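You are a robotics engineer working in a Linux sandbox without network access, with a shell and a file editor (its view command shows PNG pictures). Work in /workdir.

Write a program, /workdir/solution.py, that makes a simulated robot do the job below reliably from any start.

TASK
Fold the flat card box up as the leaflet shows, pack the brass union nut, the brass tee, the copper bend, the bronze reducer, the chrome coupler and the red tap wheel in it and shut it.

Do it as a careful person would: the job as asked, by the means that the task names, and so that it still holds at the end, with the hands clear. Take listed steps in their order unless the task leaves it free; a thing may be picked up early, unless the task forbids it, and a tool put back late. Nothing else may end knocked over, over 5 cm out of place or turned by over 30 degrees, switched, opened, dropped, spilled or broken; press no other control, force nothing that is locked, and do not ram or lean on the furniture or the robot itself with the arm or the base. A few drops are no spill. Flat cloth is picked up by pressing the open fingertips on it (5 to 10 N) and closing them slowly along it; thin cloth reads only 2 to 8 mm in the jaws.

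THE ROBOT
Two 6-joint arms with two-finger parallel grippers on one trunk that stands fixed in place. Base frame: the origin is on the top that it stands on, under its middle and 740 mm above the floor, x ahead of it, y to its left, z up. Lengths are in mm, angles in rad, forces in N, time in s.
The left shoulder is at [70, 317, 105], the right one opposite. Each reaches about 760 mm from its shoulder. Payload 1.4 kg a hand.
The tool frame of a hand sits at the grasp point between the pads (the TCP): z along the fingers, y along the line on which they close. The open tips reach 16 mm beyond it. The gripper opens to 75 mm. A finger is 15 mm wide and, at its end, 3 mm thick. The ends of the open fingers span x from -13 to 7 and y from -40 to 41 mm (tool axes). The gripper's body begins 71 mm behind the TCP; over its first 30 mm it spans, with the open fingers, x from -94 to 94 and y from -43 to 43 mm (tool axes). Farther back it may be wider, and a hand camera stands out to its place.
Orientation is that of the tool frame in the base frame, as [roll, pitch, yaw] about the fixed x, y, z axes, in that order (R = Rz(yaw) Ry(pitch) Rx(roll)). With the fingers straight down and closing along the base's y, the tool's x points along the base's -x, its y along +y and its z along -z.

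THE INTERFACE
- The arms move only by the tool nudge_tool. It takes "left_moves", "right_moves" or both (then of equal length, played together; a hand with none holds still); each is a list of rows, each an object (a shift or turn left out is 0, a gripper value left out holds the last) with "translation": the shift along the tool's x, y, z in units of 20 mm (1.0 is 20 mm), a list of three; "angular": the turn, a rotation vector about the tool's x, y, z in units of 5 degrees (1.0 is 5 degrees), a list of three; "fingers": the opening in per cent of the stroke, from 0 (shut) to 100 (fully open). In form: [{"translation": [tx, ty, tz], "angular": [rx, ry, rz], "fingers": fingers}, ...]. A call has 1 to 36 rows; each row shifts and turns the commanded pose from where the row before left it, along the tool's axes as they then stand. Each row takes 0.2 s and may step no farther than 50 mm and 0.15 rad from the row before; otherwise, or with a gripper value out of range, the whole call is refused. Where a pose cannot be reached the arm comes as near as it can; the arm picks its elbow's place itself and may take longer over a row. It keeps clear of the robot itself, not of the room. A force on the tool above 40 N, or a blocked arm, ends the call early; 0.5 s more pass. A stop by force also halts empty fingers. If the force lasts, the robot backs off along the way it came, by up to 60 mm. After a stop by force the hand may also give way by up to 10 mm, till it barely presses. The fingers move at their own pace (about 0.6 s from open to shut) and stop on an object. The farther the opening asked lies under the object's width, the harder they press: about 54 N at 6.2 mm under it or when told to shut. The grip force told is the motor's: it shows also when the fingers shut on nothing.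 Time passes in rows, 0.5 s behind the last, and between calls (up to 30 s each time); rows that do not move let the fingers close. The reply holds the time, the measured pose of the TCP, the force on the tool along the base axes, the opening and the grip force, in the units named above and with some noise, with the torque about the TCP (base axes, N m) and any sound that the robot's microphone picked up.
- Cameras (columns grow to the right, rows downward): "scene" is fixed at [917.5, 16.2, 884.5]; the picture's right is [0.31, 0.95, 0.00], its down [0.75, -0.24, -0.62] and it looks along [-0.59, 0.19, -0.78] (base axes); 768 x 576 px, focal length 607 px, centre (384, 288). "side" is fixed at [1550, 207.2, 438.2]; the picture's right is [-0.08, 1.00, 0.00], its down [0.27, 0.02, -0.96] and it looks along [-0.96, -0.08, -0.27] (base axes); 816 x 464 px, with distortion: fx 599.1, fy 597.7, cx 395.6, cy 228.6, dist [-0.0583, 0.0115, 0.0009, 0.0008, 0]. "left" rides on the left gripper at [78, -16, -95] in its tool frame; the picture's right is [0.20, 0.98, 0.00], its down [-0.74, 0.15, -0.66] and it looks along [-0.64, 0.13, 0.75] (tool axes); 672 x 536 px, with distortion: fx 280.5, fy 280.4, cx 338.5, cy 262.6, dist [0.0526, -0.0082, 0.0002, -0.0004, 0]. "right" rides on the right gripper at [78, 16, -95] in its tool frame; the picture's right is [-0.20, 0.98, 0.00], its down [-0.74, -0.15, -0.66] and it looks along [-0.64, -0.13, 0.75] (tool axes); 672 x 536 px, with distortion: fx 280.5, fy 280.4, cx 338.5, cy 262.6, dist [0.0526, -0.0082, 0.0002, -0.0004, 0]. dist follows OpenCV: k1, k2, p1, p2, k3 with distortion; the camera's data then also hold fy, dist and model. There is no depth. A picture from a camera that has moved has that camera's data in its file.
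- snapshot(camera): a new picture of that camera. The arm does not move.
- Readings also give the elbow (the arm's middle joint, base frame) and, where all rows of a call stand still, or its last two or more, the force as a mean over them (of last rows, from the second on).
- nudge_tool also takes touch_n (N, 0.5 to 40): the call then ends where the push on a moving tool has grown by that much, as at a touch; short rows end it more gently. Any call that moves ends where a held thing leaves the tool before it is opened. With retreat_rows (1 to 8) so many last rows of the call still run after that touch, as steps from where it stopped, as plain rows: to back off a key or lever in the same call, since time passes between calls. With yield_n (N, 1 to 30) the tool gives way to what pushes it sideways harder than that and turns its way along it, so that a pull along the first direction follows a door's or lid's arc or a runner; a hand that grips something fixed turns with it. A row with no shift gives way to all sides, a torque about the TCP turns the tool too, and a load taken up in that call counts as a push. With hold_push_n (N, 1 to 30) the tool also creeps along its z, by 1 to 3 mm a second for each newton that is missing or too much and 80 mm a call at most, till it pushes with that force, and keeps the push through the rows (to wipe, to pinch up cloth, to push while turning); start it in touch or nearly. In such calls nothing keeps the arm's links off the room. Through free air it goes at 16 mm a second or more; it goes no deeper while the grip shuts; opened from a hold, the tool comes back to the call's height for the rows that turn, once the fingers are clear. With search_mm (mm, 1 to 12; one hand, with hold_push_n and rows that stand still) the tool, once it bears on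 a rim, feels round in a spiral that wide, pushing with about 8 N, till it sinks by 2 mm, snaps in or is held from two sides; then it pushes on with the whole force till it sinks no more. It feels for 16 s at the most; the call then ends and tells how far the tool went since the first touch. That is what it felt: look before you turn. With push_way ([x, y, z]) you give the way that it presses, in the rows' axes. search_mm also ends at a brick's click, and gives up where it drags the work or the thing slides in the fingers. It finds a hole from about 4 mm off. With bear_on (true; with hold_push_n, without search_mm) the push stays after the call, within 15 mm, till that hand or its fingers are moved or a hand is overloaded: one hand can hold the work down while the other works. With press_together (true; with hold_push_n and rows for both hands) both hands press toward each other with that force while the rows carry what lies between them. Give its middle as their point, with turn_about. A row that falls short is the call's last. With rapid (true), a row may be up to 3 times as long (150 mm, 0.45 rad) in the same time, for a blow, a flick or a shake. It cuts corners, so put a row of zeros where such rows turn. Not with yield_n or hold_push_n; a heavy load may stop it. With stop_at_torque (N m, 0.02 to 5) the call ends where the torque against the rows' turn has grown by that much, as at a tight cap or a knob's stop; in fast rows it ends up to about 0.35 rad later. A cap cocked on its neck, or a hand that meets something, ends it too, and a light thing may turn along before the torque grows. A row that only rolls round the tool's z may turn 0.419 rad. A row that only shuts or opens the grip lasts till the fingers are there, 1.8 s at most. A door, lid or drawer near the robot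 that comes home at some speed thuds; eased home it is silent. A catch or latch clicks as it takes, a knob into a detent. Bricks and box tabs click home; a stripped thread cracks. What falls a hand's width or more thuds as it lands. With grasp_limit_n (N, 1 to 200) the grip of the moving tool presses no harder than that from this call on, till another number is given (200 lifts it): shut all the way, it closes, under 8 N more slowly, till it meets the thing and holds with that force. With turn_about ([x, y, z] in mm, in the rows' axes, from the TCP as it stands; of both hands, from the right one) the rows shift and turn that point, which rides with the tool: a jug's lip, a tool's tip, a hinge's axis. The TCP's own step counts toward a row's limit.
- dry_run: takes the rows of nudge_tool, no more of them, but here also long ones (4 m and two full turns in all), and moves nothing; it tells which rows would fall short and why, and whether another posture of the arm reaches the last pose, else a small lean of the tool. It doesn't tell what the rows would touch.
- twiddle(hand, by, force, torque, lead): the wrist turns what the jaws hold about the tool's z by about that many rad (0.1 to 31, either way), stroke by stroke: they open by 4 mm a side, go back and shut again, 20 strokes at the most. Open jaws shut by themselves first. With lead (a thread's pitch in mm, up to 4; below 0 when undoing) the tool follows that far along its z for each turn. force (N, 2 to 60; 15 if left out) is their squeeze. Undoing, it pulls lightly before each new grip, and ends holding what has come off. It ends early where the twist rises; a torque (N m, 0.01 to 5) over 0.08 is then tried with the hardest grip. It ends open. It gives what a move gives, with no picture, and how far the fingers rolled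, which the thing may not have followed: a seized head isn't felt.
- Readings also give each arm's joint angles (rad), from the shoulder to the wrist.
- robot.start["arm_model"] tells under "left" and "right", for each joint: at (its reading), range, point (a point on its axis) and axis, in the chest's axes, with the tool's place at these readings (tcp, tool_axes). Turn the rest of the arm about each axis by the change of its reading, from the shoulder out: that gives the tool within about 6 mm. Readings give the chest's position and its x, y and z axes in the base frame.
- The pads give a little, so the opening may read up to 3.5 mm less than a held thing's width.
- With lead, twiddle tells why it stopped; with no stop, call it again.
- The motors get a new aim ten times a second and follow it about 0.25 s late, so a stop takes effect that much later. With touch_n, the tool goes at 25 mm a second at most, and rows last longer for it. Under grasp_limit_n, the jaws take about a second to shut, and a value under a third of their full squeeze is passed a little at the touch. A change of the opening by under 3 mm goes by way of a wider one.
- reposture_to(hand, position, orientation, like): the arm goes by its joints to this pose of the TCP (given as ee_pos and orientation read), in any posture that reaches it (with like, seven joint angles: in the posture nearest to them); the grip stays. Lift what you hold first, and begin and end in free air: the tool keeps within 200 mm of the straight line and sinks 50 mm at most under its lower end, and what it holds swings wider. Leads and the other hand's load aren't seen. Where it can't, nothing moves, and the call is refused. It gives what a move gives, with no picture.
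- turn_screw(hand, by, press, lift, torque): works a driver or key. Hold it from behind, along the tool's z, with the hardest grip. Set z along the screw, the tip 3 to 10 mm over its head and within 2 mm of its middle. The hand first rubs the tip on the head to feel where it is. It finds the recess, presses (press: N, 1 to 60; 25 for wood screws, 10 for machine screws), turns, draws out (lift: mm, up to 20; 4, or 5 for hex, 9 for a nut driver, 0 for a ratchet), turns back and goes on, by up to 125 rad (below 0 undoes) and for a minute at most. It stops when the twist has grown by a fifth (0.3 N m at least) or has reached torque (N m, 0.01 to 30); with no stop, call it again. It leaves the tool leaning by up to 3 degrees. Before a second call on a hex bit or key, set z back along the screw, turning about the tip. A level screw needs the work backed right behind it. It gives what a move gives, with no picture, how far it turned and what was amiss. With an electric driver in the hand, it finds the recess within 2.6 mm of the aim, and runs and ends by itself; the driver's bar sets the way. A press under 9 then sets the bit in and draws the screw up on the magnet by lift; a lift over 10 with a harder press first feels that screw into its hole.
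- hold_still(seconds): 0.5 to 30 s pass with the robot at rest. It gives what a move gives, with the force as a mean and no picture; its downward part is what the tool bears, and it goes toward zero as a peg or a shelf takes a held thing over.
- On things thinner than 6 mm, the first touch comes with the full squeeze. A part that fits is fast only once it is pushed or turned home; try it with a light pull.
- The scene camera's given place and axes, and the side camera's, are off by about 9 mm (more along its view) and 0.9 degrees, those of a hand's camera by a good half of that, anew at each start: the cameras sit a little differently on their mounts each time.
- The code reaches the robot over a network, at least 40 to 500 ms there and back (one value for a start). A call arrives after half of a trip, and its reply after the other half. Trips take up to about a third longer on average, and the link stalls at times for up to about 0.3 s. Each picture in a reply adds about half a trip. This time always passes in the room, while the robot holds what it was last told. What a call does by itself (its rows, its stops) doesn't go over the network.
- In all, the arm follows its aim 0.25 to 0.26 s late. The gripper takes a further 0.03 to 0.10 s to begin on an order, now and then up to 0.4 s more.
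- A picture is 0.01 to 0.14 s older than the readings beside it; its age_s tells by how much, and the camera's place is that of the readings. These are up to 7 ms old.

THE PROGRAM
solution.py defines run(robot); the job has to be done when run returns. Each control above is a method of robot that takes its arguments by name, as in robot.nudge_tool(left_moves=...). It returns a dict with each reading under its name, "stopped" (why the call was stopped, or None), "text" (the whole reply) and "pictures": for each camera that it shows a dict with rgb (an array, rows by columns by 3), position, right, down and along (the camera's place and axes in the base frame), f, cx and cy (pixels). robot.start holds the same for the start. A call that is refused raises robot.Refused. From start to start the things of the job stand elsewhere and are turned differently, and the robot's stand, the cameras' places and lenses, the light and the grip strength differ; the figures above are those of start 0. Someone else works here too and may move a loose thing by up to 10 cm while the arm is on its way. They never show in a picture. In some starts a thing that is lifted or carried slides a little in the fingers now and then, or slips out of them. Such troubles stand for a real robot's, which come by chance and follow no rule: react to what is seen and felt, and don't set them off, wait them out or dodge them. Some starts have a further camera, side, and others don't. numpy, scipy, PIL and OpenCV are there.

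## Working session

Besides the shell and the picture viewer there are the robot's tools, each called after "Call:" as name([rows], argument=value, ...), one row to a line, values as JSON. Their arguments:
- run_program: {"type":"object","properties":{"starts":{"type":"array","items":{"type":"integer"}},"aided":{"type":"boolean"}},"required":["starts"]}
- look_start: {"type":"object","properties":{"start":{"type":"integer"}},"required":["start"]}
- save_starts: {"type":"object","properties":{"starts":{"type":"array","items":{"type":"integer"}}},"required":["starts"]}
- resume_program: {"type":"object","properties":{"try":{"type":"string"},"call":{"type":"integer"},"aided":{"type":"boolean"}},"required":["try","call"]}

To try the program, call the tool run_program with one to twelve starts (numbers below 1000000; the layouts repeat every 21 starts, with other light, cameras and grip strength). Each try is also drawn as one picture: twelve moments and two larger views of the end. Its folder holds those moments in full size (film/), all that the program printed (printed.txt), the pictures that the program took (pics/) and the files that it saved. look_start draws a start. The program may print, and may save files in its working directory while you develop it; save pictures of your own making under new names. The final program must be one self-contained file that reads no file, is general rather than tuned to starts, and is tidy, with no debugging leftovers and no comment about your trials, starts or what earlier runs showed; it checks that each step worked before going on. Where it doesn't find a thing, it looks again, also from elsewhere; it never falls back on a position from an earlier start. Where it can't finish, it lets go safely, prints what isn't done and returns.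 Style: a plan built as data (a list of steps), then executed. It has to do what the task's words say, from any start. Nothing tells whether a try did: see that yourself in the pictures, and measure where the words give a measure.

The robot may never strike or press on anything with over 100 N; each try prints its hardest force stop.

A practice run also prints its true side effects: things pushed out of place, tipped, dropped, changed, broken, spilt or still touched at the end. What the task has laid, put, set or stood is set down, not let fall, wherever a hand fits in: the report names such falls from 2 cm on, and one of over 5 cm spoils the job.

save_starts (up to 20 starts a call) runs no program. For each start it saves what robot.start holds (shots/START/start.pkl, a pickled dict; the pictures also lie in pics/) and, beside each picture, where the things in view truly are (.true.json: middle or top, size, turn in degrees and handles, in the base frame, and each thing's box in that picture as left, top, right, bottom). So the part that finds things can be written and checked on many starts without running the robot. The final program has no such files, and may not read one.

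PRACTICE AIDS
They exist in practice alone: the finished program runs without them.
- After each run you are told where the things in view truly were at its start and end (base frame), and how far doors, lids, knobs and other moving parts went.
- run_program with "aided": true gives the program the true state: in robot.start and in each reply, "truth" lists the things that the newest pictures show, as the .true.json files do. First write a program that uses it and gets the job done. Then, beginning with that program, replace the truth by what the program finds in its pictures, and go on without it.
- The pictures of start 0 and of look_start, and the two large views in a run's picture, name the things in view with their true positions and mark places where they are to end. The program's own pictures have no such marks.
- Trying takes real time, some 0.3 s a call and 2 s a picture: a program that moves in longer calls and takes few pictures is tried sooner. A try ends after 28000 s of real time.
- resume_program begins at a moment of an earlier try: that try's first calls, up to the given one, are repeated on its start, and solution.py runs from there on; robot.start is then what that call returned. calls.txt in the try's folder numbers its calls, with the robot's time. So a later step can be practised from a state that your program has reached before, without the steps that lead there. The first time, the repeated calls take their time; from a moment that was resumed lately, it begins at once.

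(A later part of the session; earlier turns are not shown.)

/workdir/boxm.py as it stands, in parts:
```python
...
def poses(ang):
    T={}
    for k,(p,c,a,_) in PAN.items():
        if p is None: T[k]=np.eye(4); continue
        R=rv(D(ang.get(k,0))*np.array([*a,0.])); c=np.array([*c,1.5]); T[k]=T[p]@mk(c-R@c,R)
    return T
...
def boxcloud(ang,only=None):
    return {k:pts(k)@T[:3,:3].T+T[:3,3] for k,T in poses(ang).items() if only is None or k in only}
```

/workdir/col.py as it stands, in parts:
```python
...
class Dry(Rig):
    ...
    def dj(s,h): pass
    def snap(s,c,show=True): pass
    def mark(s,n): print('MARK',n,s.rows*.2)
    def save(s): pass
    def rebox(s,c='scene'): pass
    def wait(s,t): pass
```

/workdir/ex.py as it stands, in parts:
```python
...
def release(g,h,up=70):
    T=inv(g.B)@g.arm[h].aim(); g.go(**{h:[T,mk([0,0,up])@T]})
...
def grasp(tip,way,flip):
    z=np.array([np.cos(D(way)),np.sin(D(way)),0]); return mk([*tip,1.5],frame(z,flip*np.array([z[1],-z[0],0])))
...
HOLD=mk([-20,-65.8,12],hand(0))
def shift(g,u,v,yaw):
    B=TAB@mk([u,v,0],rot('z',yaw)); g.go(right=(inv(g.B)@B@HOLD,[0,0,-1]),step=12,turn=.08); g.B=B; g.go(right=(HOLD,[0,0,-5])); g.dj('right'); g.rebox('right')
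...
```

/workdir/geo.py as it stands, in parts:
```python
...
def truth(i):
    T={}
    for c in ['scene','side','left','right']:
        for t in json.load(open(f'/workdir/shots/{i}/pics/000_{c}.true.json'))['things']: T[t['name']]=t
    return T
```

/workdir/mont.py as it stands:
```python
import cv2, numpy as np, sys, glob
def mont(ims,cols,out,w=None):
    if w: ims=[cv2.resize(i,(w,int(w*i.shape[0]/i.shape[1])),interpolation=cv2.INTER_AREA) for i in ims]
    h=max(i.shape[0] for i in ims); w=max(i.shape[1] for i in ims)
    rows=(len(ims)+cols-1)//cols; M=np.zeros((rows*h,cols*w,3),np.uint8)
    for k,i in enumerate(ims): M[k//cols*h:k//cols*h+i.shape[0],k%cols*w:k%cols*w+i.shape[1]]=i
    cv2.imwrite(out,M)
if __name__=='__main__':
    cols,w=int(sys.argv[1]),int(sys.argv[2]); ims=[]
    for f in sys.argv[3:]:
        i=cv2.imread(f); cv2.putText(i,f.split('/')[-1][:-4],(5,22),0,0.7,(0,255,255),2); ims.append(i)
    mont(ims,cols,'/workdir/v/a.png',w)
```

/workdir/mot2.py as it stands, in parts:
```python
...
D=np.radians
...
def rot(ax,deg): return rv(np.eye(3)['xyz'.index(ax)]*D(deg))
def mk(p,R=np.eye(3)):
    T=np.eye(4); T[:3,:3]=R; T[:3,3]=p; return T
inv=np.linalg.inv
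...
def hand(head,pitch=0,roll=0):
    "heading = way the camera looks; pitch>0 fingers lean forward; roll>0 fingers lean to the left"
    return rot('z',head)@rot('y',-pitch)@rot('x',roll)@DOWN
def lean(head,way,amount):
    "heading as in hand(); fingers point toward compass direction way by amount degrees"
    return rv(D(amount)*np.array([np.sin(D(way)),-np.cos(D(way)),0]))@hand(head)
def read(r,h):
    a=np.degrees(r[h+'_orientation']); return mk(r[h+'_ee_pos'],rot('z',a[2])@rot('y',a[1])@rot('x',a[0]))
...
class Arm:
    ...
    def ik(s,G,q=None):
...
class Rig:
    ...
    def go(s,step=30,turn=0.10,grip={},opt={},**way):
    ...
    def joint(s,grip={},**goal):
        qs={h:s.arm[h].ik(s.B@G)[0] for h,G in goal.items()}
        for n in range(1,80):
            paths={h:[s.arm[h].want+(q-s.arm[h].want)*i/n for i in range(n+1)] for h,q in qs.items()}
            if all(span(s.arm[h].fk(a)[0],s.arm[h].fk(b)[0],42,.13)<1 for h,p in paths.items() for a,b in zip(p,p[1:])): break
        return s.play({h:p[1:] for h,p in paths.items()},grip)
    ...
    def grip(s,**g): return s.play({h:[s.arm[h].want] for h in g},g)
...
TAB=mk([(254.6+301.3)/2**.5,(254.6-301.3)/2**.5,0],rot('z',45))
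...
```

View /workdir/v/a.png

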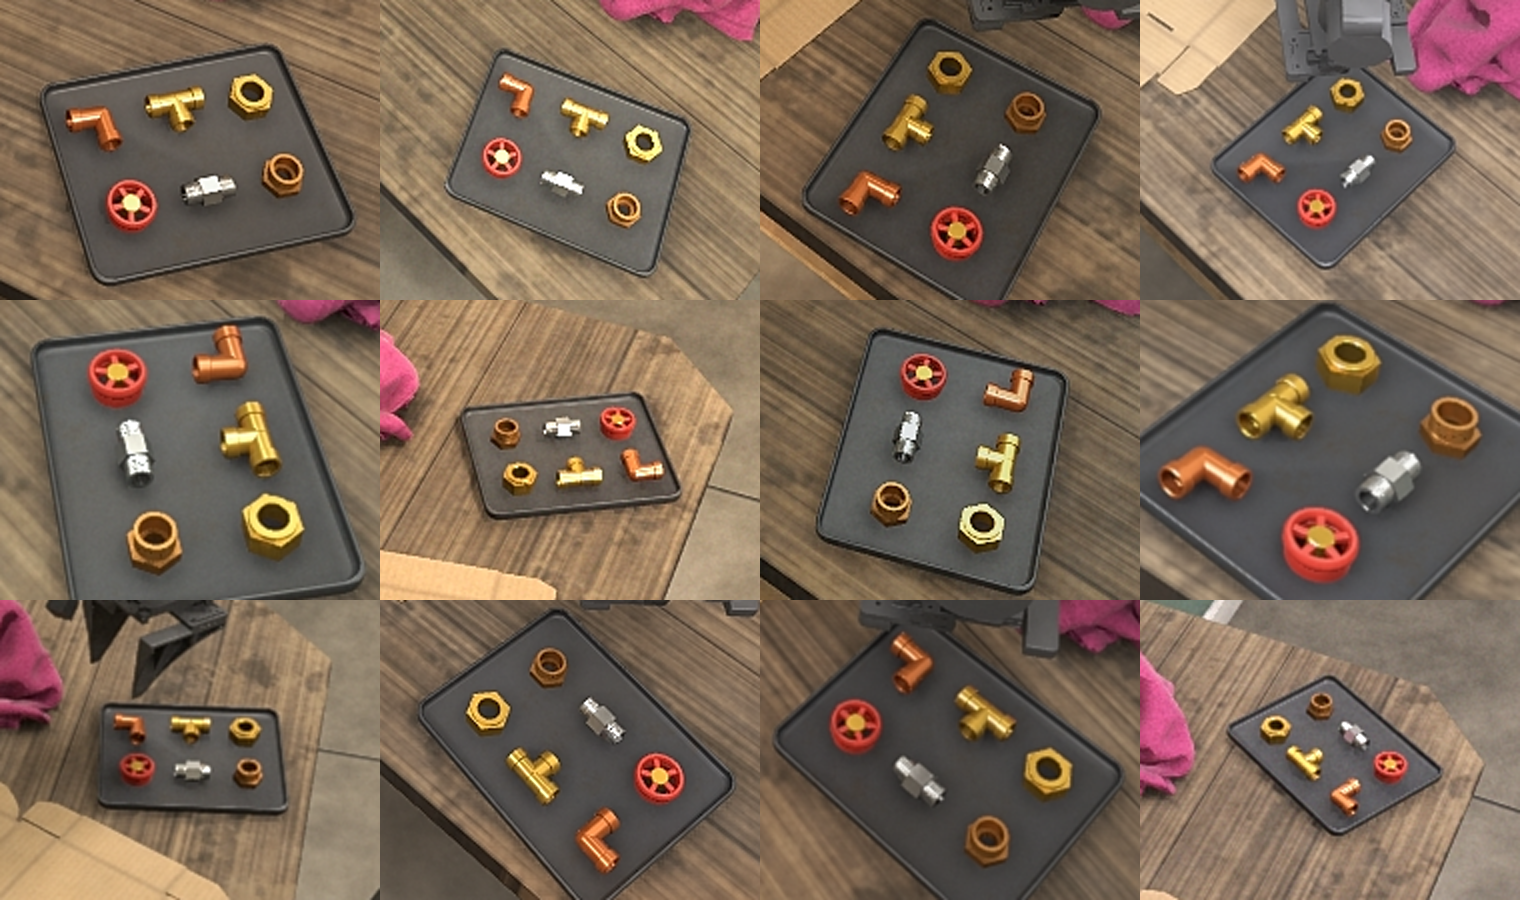

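```bash
cd /workdir; cat >> ex.py <<'E'

ITEMS=[('red tap wheel',[(a,38,0,0) for a in range(0,180,15)],(0,36)),
('bronze reducer',[(a,29,0,0) for a in (30,90,150)],(-52,36)),
('brass union nut',[(a,31,0,0) for a in (30,90,150)],(52,36)),
('brass tee',[(90,31,0,0),(0,44,0,0)],(0,-17)),
('chrome coupler',[(90,23,0,0),(0,38,0,0)],(-52,-17)),
('copper bend',[(0,36,0,-7),(90,36,-7,0)],(52,-17))]
def pickpose(arm,c,yaw,opts):
    az=np.degrees(np.arctan2(c[1]-300,c[0]-60)); best=None
    for a,w,x,y in opts:
        head=az+(yaw+a-az)%180-90; head=az+((yaw+a+90)-az+90)%180-90
        if abs(head-az)>70: continue
        for pitch in range(15,41,5):
            R=hand(head,pitch); p=np.array([*c[:2],0])+rot('z',yaw)@[x,y,0]+[0,0,13]; G=mk(p,R)@mk([4,0,6]); G[2,3]=6.5
            ok=True
            for dz in (0,45):
                q,e=arm.ik(mk([0,0,dz])@G); ok&=e<1 and arm.tilt==0
            if ok:
                cost=pitch+abs(head-az)*.15+w*.5
                if best is None or cost<best[0]: best=(cost,G,w,pitch,head-az,(x,y))
                break
    return best
def park(g):
    g.grip(right=30); g.go(right=[mk([0,0,55])@HOLD,mk([-150,-130,110],hand(20,10))])
def pack(g,T):
    Bi=inv(g.B); RP=hand(-90,15)
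    for name,opts,slot in ITEMS:
        t=T[name]; _,G,w,pitch,dh,off=pickpose(g.arm['left'],t['centre'],t['yaw'],opts); G=Bi@G; print(name,w,pitch,round(dh))
        g.go(left=[mk([150,10,75],hand(-60,20)),mk([0,0,60])@G],grip=dict(left=w+22),step=40,turn=.12); g.snap('left',0)
        g.go(left=[mk([0,0,22])@G,G],step=12); g.grip(left=0); g.dj('left'); print('   w',g.r['left_gripper_width'])
        g.go(left=mk([0,0,42])@G,step=15); g.snap('left',0)
        S=mk([slot[0],slot[1]-3,5],RP)
        g.go(left=[mk([150,10,58],hand(-60,20)),mk([0,0,57])@S],step=35,turn=.12)
        g.go(left=[mk([0,0,15])@S,(S,[0,0,-1])],step=12); g.dj('left'); g.grip(left=w+7); g.go(left=mk([0,0,65])@S,step=20); g.snap('left',0)
    g.mark('pk')
E
cat > t.py <<'E'
from col import *; from ex import *; from geo import truth
g=Dry(TAB@mk([-10.6,57.3,0],rot('z',-32))); g.tell=lambda:0
g.joint(left=poses({'bw':22,'lf':60})['lf']@grasp((45,257),-68,1)@mk([0,0,-55]),right=HOLD,grip=dict(left=30))
g.r=dict(g.r)
g.go(left=mk([60,280,190],hand(-70,30)))
shift(g,-20,118,-32); park(g)
g.avoid=boxcloud(dict(rs=89,ls=89,rfe=90,lfe=90,rbe=98,lbe=98,fw=90,wt=85,iw=95,bw=33,rw=81,lw=81,lf=58)); del g.avoid['base']
pack(g,truth(0))
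E
python3 t.py | cut -c1-170
```

```text
   rows 9 hands (219, 'body', 'arm') table [(98, 'arm'), (12, 'f1')] pole 243 own 110 box (1000000000.0,)
   rows 13 hands (220, 'body', 'arm') table [(98, 'arm')] pole 259 own 119 box (1000000000.0,)
   rows 6 hands (204, 'body', 'arm') table [(12, 'f1')] pole 192 own 183 box (1000000000.0,)
   rows 2 hands (204, 'body', 'arm') table [(12, 'f2')] pole 192 own 193 box (1000000000.0,)
   rows 1 hands (204, 'body', 'arm') table [(12, 'f2')] pole 192 own 193 box (1000000000.0,)
   rows 8 hands (193, 'body', 'arm') table [(39, 'f1')] pole 163 own 95 box (1000000000.0,)
red tap wheel 38 20 -4
ik short by 0.1, tilt 2
   rows 14 hands (193, 'arm', 'arm') table [(65, 'f2')] pole 249 own 169 box (35, 'rs', 'f2', 'l', 6)
   rows 6 hands (300, 'arm', 'body') table [(5, 'f1')] pole 268 own 176 box (43, 'lf', 'arm', 'l', 0)
   rows 1 hands (300, 'arm', 'body') table [(5, 'f1')] pole 268 own 208 box (43, 'lf', 'arm', 'l', 0)
   w 74.9
   rows 3 hands (300, 'arm', 'body') table [(19, 'f1')] pole 268 own 172 box (41, 'lf', 'arm', 'l', 2)
   rows 13 hands (55, 'body', 'body') table [(48, 'f1')] pole 215 own 161 box (13, 'rs', 'f1', 'l', 9)
   rows 6 hands (57, 'body', 'body') table [(4, 'f2')] pole 215 own 162 box (21, 'lid', 'cam', 'l', 5)
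   rows 1 hands (84, 'body', 'body') table [(4, 'f2')] pole 215 own 166 box (15, 'rbe', 'f1', 'l', 0)
   rows 4 hands (54, 'body', 'body') table [(20, 'f1')] pole 215 own 161 box (21, 'lbe', 'f2', 'l', 0)
bronze reducer 29 30 13
   rows 16 hands (84, 'body', 'body') table [(64, 'f1')] pole 225 own 171 box (26, 'rs', 'f2', 'l', 3)
   rows 6 hands (328, 'arm', 'body') table [(4, 'f1')] pole 273 own 229 box (61, 'lf', 'arm', 'l', 5)
   rows 1 hands (328, 'arm', 'body') table [(4, 'f1')] pole 273 own 240 box (61, 'lf', 'arm', 'l', 0)
   w 74.9
   rows 3 hands (328, 'arm', 'body') table [(18, 'f1')] pole 273 own 231 box (62, 'lf', 'arm', 'l', 0)
   rows 17 hands (31, 'body', 'body') table [(47, 'f1')] pole 189 own 135 box (11, 'rw', 'cam', 'l', 6)
   rows 6 hands (35, 'body', 'body') table [(4, 'f2')] pole 188 own 134 box (13, 'lbe', 'f2', 'l', 5)
   rows 1 hands (46, 'arm', 'body') table [(4, 'f2')] pole 188 own 134 box (12, 'ls', 'f2', 'l', 0)
   rows 4 hands (29, 'body', 'body') table [(20, 'f1')] pole 188 own 134 box (16, 'lw', 'cam', 'l', 0)
brass union nut 31 15 10
   rows 17 hands (39, 'body', 'body') table [(65, 'f1')] pole 206 own 148 box (25, 'rw', 'cam', 'l', 9)
   rows 6 hands (335, 'arm', 'body') table [(5, 'f1')] pole 275 own 174 box (67, 'lf', 'arm', 'l', 0)
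   rows 1 hands (335, 'arm', 'body') table [(5, 'f1')] pole 275 own 211 box (68, 'lf', 'arm', 'l', 0)
   w 74.9
   rows 3 hands (335, 'arm', 'body') table [(19, 'f1')] pole 275 own 181 box (68, 'lf', 'arm', 'l', 0)
   rows 16 hands (102, 'body', 'body') table [(48, 'f1')] pole 233 own 189 box (8, 'rw', 'cam', 'l', 6)
   rows 6 hands (103, 'body', 'body') table [(4, 'f2')] pole 233 own 191 box (13, 'rbe', 'f2', 'l', 5)
   rows 1 hands (118, 'body', 'f1') table [(4, 'f2')] pole 233 own 200 box (11, 'rs', 'f1', 'l', 0)
   rows 4 hands (101, 'body', 'body') table [(20, 'f1')] pole 233 own 187 box (15, 'rs', 'f1', 'l', 0)
brass tee 44 15 -13
   rows 13 hands (122, 'body', 'f1') table [(65, 'f1')] pole 237 own 175 box (24, 'rs', 'f1', 'l', 0)
   rows 6 hands (322, 'arm', 'body') table [(5, 'f1')] pole 271 own 182 box (62, 'lf', 'arm', 'l', 3)
   rows 1 hands (322, 'arm', 'body') table [(5, 'f1')] pole 271 own 213 box (62, 'lf', 'arm', 'l', 0)
   w 74.9
   rows 3 hands (322, 'arm', 'body') table [(19, 'f1')] pole 271 own 188 box (62, 'lf', 'arm', 'l', 0)
   rows 14 hands (35, 'body', 'f1') table [(48, 'f1')] pole 201 own 182 box (15, 'rw', 'cam', 'l', 6)
   rows 6 hands (37, 'body', 'f1') table [(4, 'f2')] pole 201 own 184 box (11, 'wt', 'f1', 'l', 5)
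   rows 1 hands (68, 'body', 'f1') table [(4, 'f2')] pole 201 own 195 box (11, 'wt', 'f1', 'l', 0)
   rows 4 hands (34, 'body', 'f1') table [(20, 'f1')] pole 201 own 180 box (19, 'iw', 'f2', 'l', 0)
chrome coupler 38 25 -11
   rows 13 hands (69, 'body', 'f2') table [(65, 'f2')] pole 214 own 184 box (27, 'rs', 'f2', 'l', 3)
   rows 6 hands (319, 'arm', 'body') table [(5, 'f2')] pole 271 own 197 box (55, 'lf', 'arm', 'l', 0)
   rows 1 hands (319, 'arm', 'body') table [(5, 'f2')] pole 271 own 233 box (55, 'lf', 'arm', 'l', 0)
   w 74.9
   rows 3 hands (319, 'arm', 'body') table [(19, 'f2')] pole 271 own 205 box (55, 'lf', 'arm', 'l', 0)
   rows 15 hands (1, 'body', 'f1') table [(48, 'f2')] pole 175 own 165 box (18, 'rs', 'f2', 'l', 9)
   rows 6 hands (4, 'body', 'f1') table [(4, 'f2')] pole 174 own 167 box (11, 'wt', 'f1', 'l', 5)
   rows 1 hands (19, 'arm', 'body') table [(4, 'f2')] pole 174 own 174 box (8, 'ls', 'f2', 'l', 0)
   rows 4 hands (1, 'body', 'f1') table [(20, 'f1')] pole 175 own 164 box (12, 'ls', 'f2', 'l', 0)
copper bend 36 15 -4
   rows 13 hands (22, 'body', 'f1') table [(65, 'f1')] pole 194 own 169 box (27, 'rw', 'cam', 'l', 9)
   rows 6 hands (298, 'arm', 'arm') table [(5, 'f1')] pole 267 own 192 box (39, 'rw', 'cam', 'l', 5)
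   rows 1 hands (298, 'arm', 'arm') table [(5, 'f1')] pole 267 own 218 box (39, 'rw', 'cam', 'l', 0)
   w 74.9
   rows 3 hands (298, 'arm', 'arm') table [(19, 'f1')] pole 267 own 197 box (41, 'rw', 'cam', 'l', 0)
   rows 12 hands (83, 'body', 'f2') table [(49, 'f2')] pole 220 own 199 box (12, 'rw', 'cam', 'l', 3)
   rows 6 hands (84, 'body', 'f2') table [(4, 'f2')] pole 220 own 202 box (11, 'wt', 'f1', 'l', 5)
   rows 1 hands (102, 'body', 'f2') table [(4, 'f2')] pole 220 own 216 box (9, 'rs', 'f1', 'l', 0)
   rows 4 hands (82, 'body', 'f2') table [(20, 'f1')] pole 220 own 196 box (13, 'rs', 'f1', 'l', 0)
MARK pk 67.60000000000001
```

```bash
cd /workdir; sed -i 's/mk(\[-150,-130,110\],hand(20,10))/mk([-190,-170,110],hand(20,10))/' ex.py; python3 t.py | grep -v "hands ([0-9][0-9][0-9]" | cut -c1-130 | head -12
cat > solution.py <<'E'
import sys; sys.path.insert(0,'/workdir')
from ex import *
from geo import truth
def run(robot):
    g=Rig(robot,('037_start0','lf'))
    g.go(left=mk([60,280,190],hand(-70,30)))
    shift(g,-20,118,-32); park(g); g.snap('right'); g.rebox('left')
    g.go(left=mk([150,120,130],hand(-10,10))); g.snap('left')
    pack(g,truth(0))
    g.snap('scene'); g.save()
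E
```

```text
red tap wheel 38 20 -4
ik short by 0.1, tilt 2
   w 74.9
bronze reducer 29 30 13
   w 74.9
   rows 17 hands (77, 'body', 'body') table [(47, 'f1')] pole 189 own 135 box (11, 'rw', 'cam', 'l', 6)
   rows 6 hands (80, 'body', 'body') table [(4, 'f2')] pole 188 own 134 box (13, 'lbe', 'f2', 'l', 5)
   rows 4 hands (75, 'body', 'body') table [(20, 'f1')] pole 188 own 134 box (16, 'lw', 'cam', 'l', 0)
brass union nut 31 15 10
   rows 17 hands (95, 'body', 'body') table [(65, 'f1')] pole 206 own 148 box (25, 'rw', 'cam', 'l', 9)
   w 74.9
brass tee 44 15 -13
```

Call:
resume_program(try="037_start0", call=214, aided=true)

```text
start 0: the program ran to its end; ended at 497 s after 77 calls; force stops 0; side effects: none; picture: runs/038_start0/film.png
truly, at the start (base frame, mm): flat card box middle [255.0, 144.0, 2.0], turned 40.0 degrees; brass union nut middle [527.0, 415.0, 12.0], turned -96.0 degrees; flat card box inside top [254.0, 145.0, 3.0], turned 40.0 degrees; brass tee middle [520.0, 353.0, 14.0], turned -96.0 degrees; copper bend middle [514.0, 283.0, 13.0], turned -96.0 degrees; bronze reducer middle [597.0, 408.0, 14.0], turned -96.0 degrees; chrome coupler middle [591.0, 346.0, 14.0], turned -96.0 degrees; red tap wheel middle [585.0, 284.0, 13.0], turned -96.0 degrees; pink t-shirt middle [361.0, 523.0, 35.0], its own corners (two of the hem, then the upper outer ends) [[415.0, 462.0, 2.0], [349.0, 503.0, 1.0], [419.0, 604.0, 1.0], [353.0, 428.0, 3.0]], the middle of its top edge [334.0, 625.0, 2.0], 17% lying open; flat card box right lid wing middle [223.0, 353.0, 2.0], turned to 0.0 degrees (shut 90.0, open 0.0); flat card box lid flap middle [89.0, 344.0, 2.0], turned to 0.0 degrees (shut 90.0, open 0.0); flat card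 box lid middle [141.0, 281.0, 2.0], turned to -0.0 degrees (shut 90.0, open 0.0); flat card box right back ear middle [289.0, 290.0, 2.0], turned to 0.0 degrees (shut 90.0, open 0.0); flat card box inner wall middle [346.0, 34.0, 2.0], turned to 0.0 degrees (shut 90.0, open 0.0); flat card box back wall middle [197.0, 214.0, 2.0], turned to -0.0 degrees (shut 90.0, open 0.0); flat card box left front ear middle [224.0, -5.0, 2.0], turned to -0.0 degrees (shut 90.0, open 0.0)
truly, at the end (base frame, mm): flat card box middle [300.0, 32.0, 2.0], turned 12.0 degrees; brass union nut middle [341.0, 72.0, 11.0], turned 161.0 degrees; flat card box inside top [300.0, 33.0, 3.0], turned 12.0 degrees; brass tee middle [303.0, 12.0, 13.0], turned -169.0 degrees; copper bend middle [360.0, 6.0, 12.0], turned -170.0 degrees; bronze reducer middle [241.0, 56.0, 13.0], turned 162.0 degrees; chrome coupler middle [250.0, 6.0, 13.0], turned -168.0 degrees; red tap wheel middle [291.0, 65.0, 12.0], turned -169.0 degrees; flat card box wall top middle [314.0, -33.0, 47.0], turned to 81.5 degrees (shut 90.0, open 0.0); flat card box right side middle [395.0, 52.0, 24.0], turned to 88.9 degrees (shut 90.0, open 0.0); flat card box right front ear middle [381.0, -19.0, 25.0], turned to 89.6 degrees (shut 90.0, open 0.0); flat card box inner wall middle [313.0, -29.0, 25.0], turned to 97.5 degrees (shut 90.0, open 0.0); flat card box front wall middle [315.0, -36.0, 24.0], turned to 89.4 degrees (shut 90.0, open 0.0); flat card box right back ear middle [358.0, 107.0, 24.0], turned to 98.1 degrees (shut 90.0, open 0.0); flat card box back wall middle [282.0, 119.0, 11.0], turned to 25.3 degrees (shut 90.0, open 0.0); flat card box left front ear middle [247.0, -47.0, 25.0], turned to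 89.6 degrees (shut 90.0, open 0.0)
truly, parts that move: flat card box right lid wing turns from 90 (shut) to 0 (open) degrees: 0 at the start, 0 to 81.8 on the way, 81.8 at the end; flat card box lid flap turns from 90 (shut) to 0 (open) degrees: 0 at the start, 0 to 108 on the way, 57.9 at the end; flat card box lid turns from 90 (shut) to 0 (open) degrees: -0 at the start, -2.4 to 0.1 on the way, -0.3 at the end; flat card box right back ear turns from 90 (shut) to 0 (open) degrees: 0 at the start, 0 to 98.1 on the way, 98.1 at the end; flat card box inner wall turns from 90 (shut) to 0 (open) degrees: 0 at the start, 0 to 98.2 on the way, 97.5 at the end; flat card box back wall turns from 90 (shut) to 0 (open) degrees: -0 at the start, -0 to 25.3 on the way, 25.3 at the end; flat card box left front ear turns from 90 (shut) to 0 (open) degrees: -0 at the start, -0 to 89.7 on the way, 89.6 at the end; flat card box front wall turns from 90 (shut) to 0 (open) degrees: 90.2 at the start, 89.4 to 90.2 on the way, 89.4 at the end
   r Fj [-0.1  0.  -4.2] told [-4.2 -1.6 -4.8] at [-21.3 -68.1  10.1]
    r 301 32 2 12.0 0 iw=98 wt=82
   table frame [-19.1 111.1] -33.0
    lidabs 25    bw 26    r 301 32 2 12.0 0 lf=58 rlw=82 wt=82 llw=81 iw=98
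    lidabs 25    bw 26    l 301 32 2 12.0 0 lf=58 rlw=82 wt=82 llw=81
   table frame [-19.1 111.1] -33.0
    lidabs 25    bw 26    l 301 32 2 12.0 0 rlw=82 lf=58 bw=25
red tap wheel 38 20 -4
ik short by 0.1, tilt 2
   l Fj [ 0.7 -0.2 -0.7] told [-2.2  0.7 -0.3] at [328.5 190.7  11.8]
   w 36.5
   l Fj [  1.   -2.4 -10.9] told [  0.6  -1.4 -11.3] at [-3.2 34.2 12.6]
bronze reducer 29 30 13
   l Fj [ 0.9 -0.  -2.7] told [ 1.4 -0.4 -1.3] at [365.4 309.1   5.5]
   w 27.4
   l Fj [ 1.  -1.9 -9.4] told [  0.3  -0.6 -10.7] at [-53.9  36.4   9. ]
brass union nut 31 15 10
   l Fj [ 0.6  0.1 -2.9] told [ 3.7  0.9 -1.5] at [296.6 328.8   7. ]
   w 30.4
   l Fj [ 0.6 -1.1 -5.5] told [-0.8 -0.2 -7.4] at [48.  34.2  4.8]
brass tee 44 15 -13
   l Fj [ 0.4 -0.1 -2.5] told [ 1.5 -0.1 -1.2] at [276.9 271.8   4.5]
   w 43.3
   l Fj [ 0.3 -0.9 -4.1] told [ 1.1 -2.6 -4. ] at [ -4.9 -17.9   2.3]
chrome coupler 38 25 -11
   l Fj [ 0.5 -0.1 -1.6] told [ 3.1 -0.5 -0.4] at [347.4 249.3   6.2]
   w 36.9
   l Fj [ 0.7 -1.4 -6.5] told [-1.2 -1.1 -7.9] at [-56.  -17.3   6.3]
copper bend 36 15 -4
   l Fj [ 1.2  0.2 -5.2] told [-0.9  1.5 -6.3] at [249.8 203.6  11.6]
   w 25.8
   l Fj [ 0.8 -1.8 -7.2] told [-1.  -0.1 -8.4] at [ 47.3 -19.1   9.6]
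MARK pk call 290 t 496.6
    s 300 32 2 12.0 0 wt=82 iw=98 bw=25
```

```bash
cd /workdir; ls runs/038_start0/pics/*.png | xargs -n1 basename | tr '\n' ' '; f=$(ls runs/038_start0/pics/*.png); set -- $f; python3 mont.py 3 600 ${3} ${4} ${5} ${6} ${16} ${19} ${20} ${21} ${22}
```

```text
259_left.png 263_right.png 266_right.png 267_left.png 270_left.png 272_left.png 276_left.png 281_left.png 284_left.png 288_left.png 293_left.png 295_left.png 300_left.png 305_left.png 307_left.png 311_left.png 317_left.png 319_left.png 323_left.png 328_left.png 331_left.png 335_left.png 340_left.png 341_scene.png 
```

View /workdir/v/a.png

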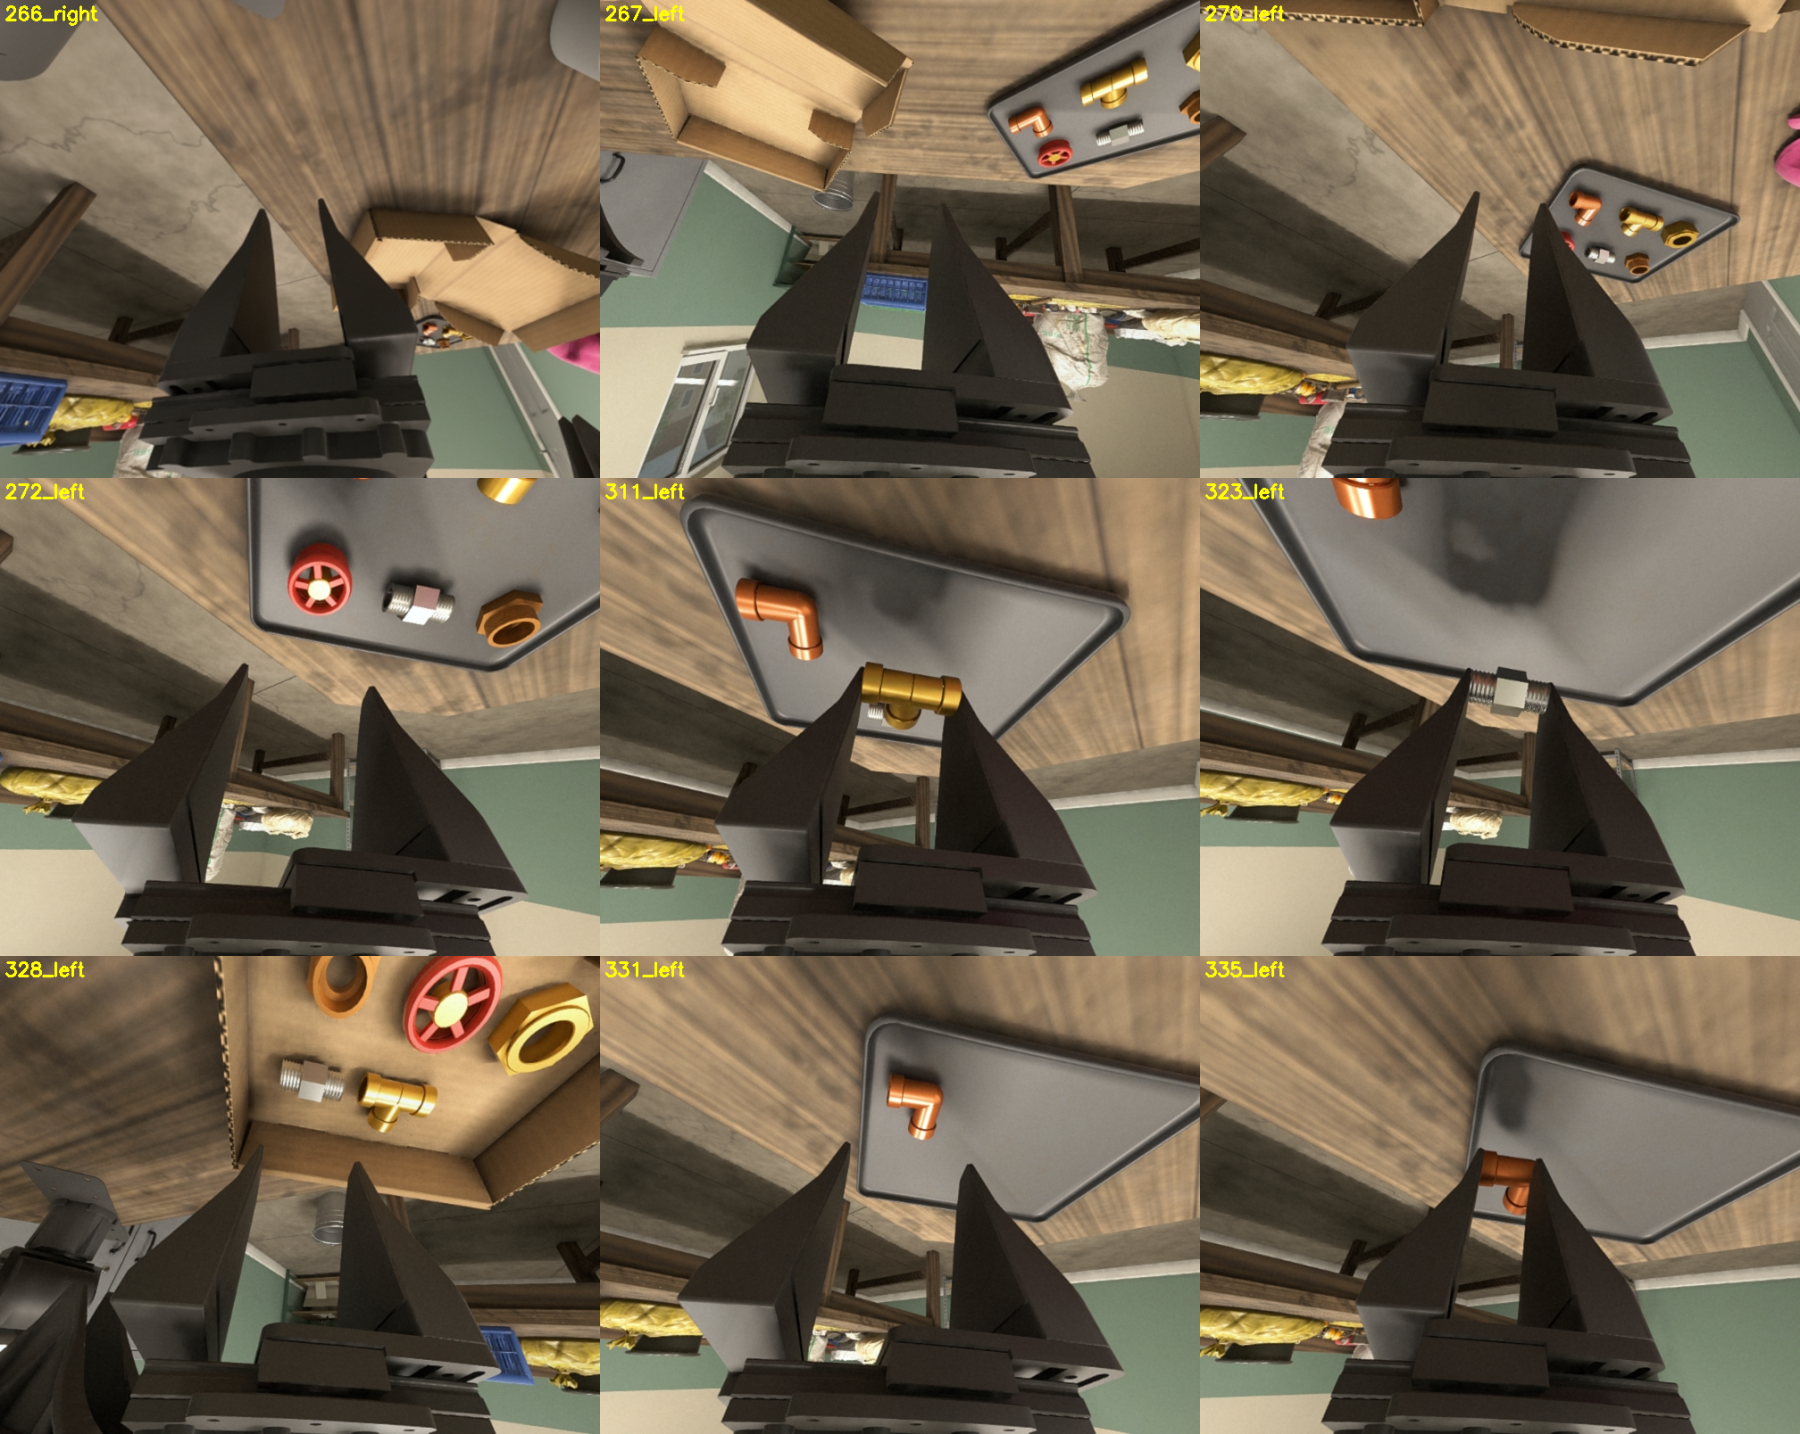

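```bash
cd /workdir; cat >> ex.py <<'E'

def shut(g,X=0):
    RL=lean(0,-90,35); j=np.array([0,-np.cos(D(35)),np.sin(D(35))]); f=RL[:,2]
    RR=lean(0,90,45); k=np.array([0,.707,.707]); w=19
    def L(A,r=103,F=None,back=0,Fy=0):
        T=poses(dict(bw=min(A,90),lid=max(A-90,0)))['lid']; n=T[:3,2]
        C=(T@[X,113.9+r,0,1])[:3] if A>55 else (T@[X,243,0,1])[:3]+25*f-6.5*j
        if F is None: F=np.interp(A,[25,90,100],[.3,2,275/r])
        return mk(C-41*j+[0,back,0],RL),n*F+[0,Fy,0]
    def R(th,ph,F=0,r=28):
        T=poses(dict(bw=90,lid=90-th,lf=ph))['lf']
        return mk((T@[X,241.9+r,0,1])[:3]-(w/2+3)*k,RR),T[:3,2]*F
    def show(t):
        print(t); g.dj('left'); g.dj('right'); g.snap('left'); g.snap('right')
    STOP=mk(np.array([X,-70.7,40])+w/2*k,RR)
    g.go(left=[mk([0,120,150],hand(-50,20)),mk([0,25,80])@L(25,back=25)[0],L(25,back=25)[0]],grip=dict(left=75))
    g.joint(right=mk([0,-30,20])@STOP,grip=dict(right=w)); g.go(right=STOP,step=10)
    g.go(left=[L(A) for A in (25,35,45,55,70,80,90)],step=15); show(90)
    g.go(left=[L(A) for A in (100,110,120,130)],right=(STOP,[0,1.5,0]),step=12); show(130)
    g.go(left=[L(A) for A in (135,142)],step=6); show(142); g.snap('scene'); g.mark('sw')
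    g.go(right=[mk([0,-42,20])@STOP,mk([0,-35,12])@R(38,58)[0],mk([0,0,12])@R(38,58)[0]],step=20); show('over')
    g.go(right=[R(38,58),R(35,75,3.5),R(31,92,6)],left=[L(142),L(145,90),L(149,75,3)],step=6); show('92')
    g.go(right=[R(26,102,7.5),R(21,106,8),R(18,106,9)],left=[L(154,67,4,Fy=-2),L(159,64,4.5,Fy=-5),L(162,63,5,Fy=-6)],step=5); show('entry'); g.snap('scene'); g.mark('en')
    g.go(left=L(171,61,8,Fy=-6),step=3); show('in')
    g.go(right=[STOP,mk([0,-30,25])@STOP],left=L(172,61,8),step=10); show('free')
    g.go(left=L(180,60,12),step=3); show('down')
    RP=lean(0,90,25); g.go(right=mk([X,-50,70],RP),grip=dict(right=0)); g.go(right=[mk([X,-50,52],RP),(mk([X,-50,48],RP),[0,0,-15])],step=6); g.wait(4); show('press'); g.mark('sh')
    release(g,'left',50); g.snap('left'); release(g,'right',50); show('let go'); g.wait(5); show('later')
E
cat > t.py <<'E'
from col import *; from ex import *; from geo import truth
g=Dry(TAB@mk([-19.1,111.1,0],rot('z',-33))); g.tell=lambda:0
g.joint(left=mk([52,-20,70],hand(-90,15)),right=mk([-190,-170,110],hand(20,10)),grip=dict(left=30))
g.avoid=boxcloud(dict(rs=89,ls=89,rfe=90,lfe=90,rbe=98,lbe=98,fw=90,wt=85,iw=95,bw=25,rw=81,lw=81,lf=58)); del g.avoid['base']
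shut(g)
E
python3 t.py | cut -c1-170
cat > solution.py <<'E'
import sys; sys.path.insert(0,'/workdir')
from ex import *
def run(robot):
    g=Rig(robot,('038_start0','pk')); g.rebox('left')
    shut(g)
    g.snap('scene'); g.save()
E
```

```text
   rows 18 hands (134, 'body', 'body') table [(69, 'f2'), (85, 'arm')] pole 169 own 62 box (1000000000.0,)
   rows 22 hands (137, 'f2', 'body') table [(2, 'f1')] pole 222 own 44 box (7, 'lf', 'f1', 'l', 12)
   rows 7 hands (329, 'f2', 'f1') table [(58, 'f2')] pole 179 own 79 box (32, 'fw', 'f1', 'r', 6)
   rows 4 hands (298, 'f2', 'f1') table [(38, 'f2')] pole 253 own 158 box (2, 'fw', 'f2', 'r', 3)
   rows 19 hands (155, 'f2', 'f1') table [(3, 'f1')] pole 232 own 44 box (1, 'lf', 'f1', 'l', 12)
90
   rows 8 hands (86, 'f2', 'f1') table [(79, 'f1'), (38, 'f2')] pole 209 own 145 box (2, 'fw', 'f2', 'r', 0)
130
   rows 5 hands (65, 'f2', 'f1') table [(64, 'f1')] pole 207 own 187 box (45, 'rbe', 'f1', 'l', 4)
142
MARK sw 16.6
   rows 8 hands (50, 'f2', 'f1') table [(44, 'f2')] pole 255 own 147 box (14, 'wt', 'f1', 'r', 0)
over
   rows 10 hands (48, 'f2', 'f1') table [(71, 'f2'), (39, 'f1')] pole 207 own 159 box (24, 'fw', 'f2', 'r', 9)
92
   rows 9 hands (61, 'f2', 'f1') table [(40, 'f2'), (20, 'f1')] pole 210 own 166 box (2, 'fw', 'f2', 'r', 6)
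entry
MARK en 22.0
   rows 5 hands (64, 'f2', 'f1') table [(10, 'f1')] pole 210 own 174 box (5, 'bw', 'f1', 'l', 4)
in
   rows 8 hands (63, 'f2', 'f1') table [(38, 'f2'), (9, 'f1')] pole 210 own 153 box (2, 'fw', 'f2', 'r', 0)
free
   rows 5 hands (97, 'f2', 'f1') table [(1, 'f1')] pole 210 own 173 box (0, 'bw', 'f1', 'l', 4)
down
   rows 4 hands (60, 'f2', 'f1') table [(68, 'f2')] pole 228 own 160 box (23, 'wt', 'f2', 'r', 3)
   rows 9 hands (56, 'f2', 'f1') table [(46, 'f2')] pole 227 own 182 box (7, 'iw', 'f2', 'r', 8)
press
MARK sh 28.200000000000003
   rows 6 hands (56, 'f2', 'f1') table [(1, 'f1')] pole 210 own 173 box (0, 'bw', 'f1', 'l', 0)
   rows 7 hands (55, 'f2', 'f1') table [(46, 'f2')] pole 227 own 174 box (7, 'iw', 'f2', 'r', 0)
let go
later
```

```bash
cd /workdir; python3 - <<'E'
s=open('ex.py').read()
s=s.replace("RL=lean(0,-90,35); j=np.array([0,-np.cos(D(35)),np.sin(D(35))])","RL=lean(0,-90,30); j=np.array([0,-np.cos(D(30)),np.sin(D(30))])").replace("+25*f-6.5*j","+20*f-5*j")
s=s.replace("L(149,75,3)","L(149,80,3)").replace("L(154,67,4,Fy=-2),L(159,64,4.5,Fy=-5),L(162,63,5,Fy=-6)","L(154,72,4,Fy=-2),L(159,70,4.5,Fy=-5),L(162,69,5,Fy=-6)").replace("L(171,61,8","L(171,67,8").replace("L(172,61,8)","L(172,67,8)").replace("L(180,60,12)","L(180,66,12)")
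open('ex.py','w').write(s)
E
python3 t.py | cut -c1-170 | head -3
```

```text
   rows 18 hands (134, 'body', 'body') table [(69, 'f2'), (85, 'arm')] pole 169 own 62 box (1000000000.0,)
   rows 21 hands (137, 'f2', 'body') table [(13, 'f1')] pole 222 own 45 box (15, 'lf', 'f1', 'l', 12)
   rows 7 hands (332, 'f2', 'f1') table [(58, 'f2')] pole 179 own 79 box (32, 'fw', 'f1', 'r', 6)
```

Call:
resume_program(try="038_start0", call=290, aided=true)

```text
start 0: the program ran to its end; ended at 556 s after 47 calls; force stops 0; side effects: carton lid is still touched; carton flap is still touched; picture: runs/039_start0/film.png
truly, at the start (base frame, mm): flat card box middle [255.0, 144.0, 2.0], turned 40.0 degrees; brass union nut middle [527.0, 415.0, 12.0], turned -96.0 degrees; flat card box inside top [254.0, 145.0, 3.0], turned 40.0 degrees; brass tee middle [520.0, 353.0, 14.0], turned -96.0 degrees; copper bend middle [514.0, 283.0, 13.0], turned -96.0 degrees; bronze reducer middle [597.0, 408.0, 14.0], turned -96.0 degrees; chrome coupler middle [591.0, 346.0, 14.0], turned -96.0 degrees; red tap wheel middle [585.0, 284.0, 13.0], turned -96.0 degrees; pink t-shirt middle [361.0, 523.0, 35.0], its own corners (two of the hem, then the upper outer ends) [[415.0, 462.0, 2.0], [349.0, 503.0, 1.0], [419.0, 604.0, 1.0], [353.0, 428.0, 3.0]], the middle of its top edge [334.0, 625.0, 2.0], 17% lying open; flat card box right lid wing middle [223.0, 353.0, 2.0], turned to 0.0 degrees (shut 90.0, open 0.0); flat card box lid flap middle [89.0, 344.0, 2.0], turned to 0.0 degrees (shut 90.0, open 0.0); flat card box lid middle [141.0, 281.0, 2.0], turned to -0.0 degrees (shut 90.0, open 0.0); flat card box right back ear middle [289.0, 290.0, 2.0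], turned to 0.0 degrees (shut 90.0, open 0.0); flat card box inner wall middle [346.0, 34.0, 2.0], turned to 0.0 degrees (shut 90.0, open 0.0); flat card box back wall middle [197.0, 214.0, 2.0], turned to -0.0 degrees (shut 90.0, open 0.0); flat card box left front ear middle [224.0, -5.0, 2.0], turned to -0.0 degrees (shut 90.0, open 0.0)
truly, at the end (base frame, mm): flat card box middle [308.0, 1.0, 2.0], turned 13.0 degrees; brass union nut middle [348.0, 44.0, 11.0], turned 162.0 degrees; flat card box inside top [307.0, 3.0, 3.0], turned 13.0 degrees; brass tee middle [310.0, -18.0, 13.0], turned -168.0 degrees; copper bend middle [368.0, -23.0, 12.0], turned -169.0 degrees; bronze reducer middle [247.0, 25.0, 13.0], turned 163.0 degrees; chrome coupler middle [256.0, -25.0, 13.0], turned -168.0 degrees; red tap wheel middle [297.0, 37.0, 12.0], turned -168.0 degrees; flat card box lid middle [300.0, 37.0, 102.0], turned to 28.9 degrees (shut 90.0, open 0.0); flat card box lid flap middle [310.0, -11.0, 163.0], turned to 42.7 degrees (shut 90.0, open 0.0); flat card box wall top middle [322.0, -63.0, 47.0], turned to 80.8 degrees (shut 90.0, open 0.0); flat card box back wall middle [293.0, 68.0, 24.0], turned to 90.8 degrees (shut 90.0, open 0.0); flat card box inner wall middle [321.0, -59.0, 26.0], turned to 98.1 degrees (shut 90.0, open 0.0); flat card box front wall middle [323.0, -66.0, 24.0], turned to 89.4 degrees (shut 90.0, open 0.0); flat card box left back ear middle [224.0, 46.0, 25.0], turned to 98.5 degrees (shut 90.0, open 0.0); flat card box left lid wing middle [209.0, 1.0, 97.0], turned to 74.4 degrees (shut 90.0, open 0.0)
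truly, parts that move: flat card box right lid wing turns from 90 (shut) to 0 (open) degrees: 0 at the start, 0 to 81.8 on the way, 74.2 at the end; flat card box lid flap turns from 90 (shut) to 0 (open) degrees: 0 at the start, 0 to 113.6 on the way, 42.7 at the end; flat card box lid turns from 90 (shut) to 0 (open) degrees: -0 at the start, -0.3 to 43.1 on the way, 28.9 at the end; flat card box right back ear turns from 90 (shut) to 0 (open) degrees: 0 at the start, 0 to 105.6 on the way, 105.6 at the end; flat card box inner wall turns from 90 (shut) to 0 (open) degrees: 0 at the start, 0 to 98.2 on the way, 98.1 at the end; flat card box back wall turns from 90 (shut) to 0 (open) degrees: -0 at the start, -0 to 91.2 on the way, 90.8 at the end; flat card box left front ear turns from 90 (shut) to 0 (open) degrees: -0 at the start, -0 to 89.9 on the way, 89.9 at the end; flat card box front wall turns from 90 (shut) to 0 (open) degrees: 89.9 at the start, 89.4 to 90 on the way, 89.4 at the end
8 2 12.0 0 lid=43 wt=81 lf=60 iw=98 bw=91 rlw=78
entry
   l Fj [  0.7  -7.6 -14.8] told [  0.5  -8.5 -14.7] at [ 2.4  6.  88.5]
   r Fj [-0.1  3.3 -1.1] told [-0.5  1.9 -1.3] at [ -3.7 -47.9  58.6]
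    lidabs 134    bw 91    l 305 9 2 12.0 0 lid=43 wt=81 iw=98 lf=74 bw=91 rlw=76
    lidabs 134    bw 91    r 305 9 2 12.0 0 lid=43 wt=81 iw=98 lf=74 bw=91 rlw=76
    lidabs 134    bw 91    s 305 9 2 12.0 0 lid=43 wt=81 iw=98 lf=74 bw=91 rlw=76
MARK en call 314 t 526.0
in
   l Fj [  0.5 -10.4 -21. ] told [ -0.7 -12.2 -19. ] at [ 4.1  3.  84.4]
   r Fj [-0.3  4.2 -1.7] told [-0.9  4.1  0.9] at [ -3.3 -49.7  57.5]
    lidabs 134    bw 91    l 306 7 2 12.0 0 lid=43 wt=81 iw=98 lf=75 bw=91 rlw=76
    lidabs 134    bw 92    r 306 7 2 12.0 0 lid=43 wt=81 iw=98 lf=75 bw=91 rlw=76
free
   l Fj [  0.6  -4.2 -22.3] told [  0.5  -6.2 -19.9] at [ 4.3  3.6 81.9]
   r Fj [ 0.3 -2.6  2.4] told [ 0.9 -1.1  0.8] at [ -0.3 -92.4  73. ]
    lidabs 134    bw 91    l 306 6 2 12.0 0 lid=43 wt=81 iw=98 lf=60 bw=91 rlw=75
    lidabs 134    bw 91    r 306 6 2 12.0 0 lid=43 wt=81 iw=98 lf=60 bw=91 rlw=75 llw=75
down
   l Fj [  1.   -6.1 -28.1] told [  2.3 -10.  -27.7] at [ 3.9  4.7 78.3]
   r Fj [ 0.2 -2.1  2. ] told [ 0.1 -0.6  0.9] at [  0.5 -93.   74. ]
    lidabs 134    bw 91    l 306 6 2 12.0 0 lid=43 wt=81 iw=98 lf=60 bw=91 rlw=74
    lidabs 134    bw 92    r 306 6 2 12.0 0 lid=43 wt=81 iw=98 lf=60 bw=91 rlw=74
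press
   l Fj [  0.9  -5.7 -28.2] told [  2.6  -7.4 -26.6] at [ 3.9  4.3 77.4]
   r Fj [-0.9  1.  -9.9] told [ 1.1  1.1 -5.9] at [ -5.2 -68.2  20.3]
    lidabs 134    bw 91    l 306 5 1 12.0 0 lid=43 iw=98 wt=81 lf=114 bw=91 rlw=74
    lidabs 134    bw 91    r 306 5 1 12.0 0 lid=43 iw=98 wt=81 lf=114 bw=91 rlw=74
MARK sh call 328 t 543.6
    bw 89    l 307 5 2 12.0 0 iw=98 wt=81 lid=43 bw=90 lf=112
let go
   l Fj [ 0.4 -0.3 -0.8] told [ 1.4 -2.2 -0.3] at [-3.9 37.3 85.8]
   r Fj [ 0.2 -0.1  2.4] told [1.5 1.9 1.7] at [ -1.  -54.1  91.9]
    lidabs 120    bw 91    l 308 2 2 13.0 0 lid=29 lf=43 wt=81 bw=91 iw=98 llw=74
    lidabs 120    bw 91    r 308 2 2 13.0 0 lid=29 lf=43 wt=81 bw=91 iw=98 llw=74
later
   l Fj [ 0.4 -0.4 -0.8] told [ 0.3 -2.4 -0.5] at [-4.3 37.5 85.8]
   r Fj [0.1 0.1 2.1] told [0.  2.  1.5] at [ -0.8 -54.   93.1]
    lidabs 120    bw 90    l 308 1 2 13.0 0 lid=29 lf=43 wt=81 bw=91 iw=98 llw=74
    lidabs 120    bw 90    r 308 1 2 13.0 0 lid=29 lf=43 wt=81 bw=91 iw=98 llw=74
    lidabs 120    bw 90    s 308 1 2 13.0 0 lid=29 lf=43 wt=81 bw=91 iw=98 llw=74
```

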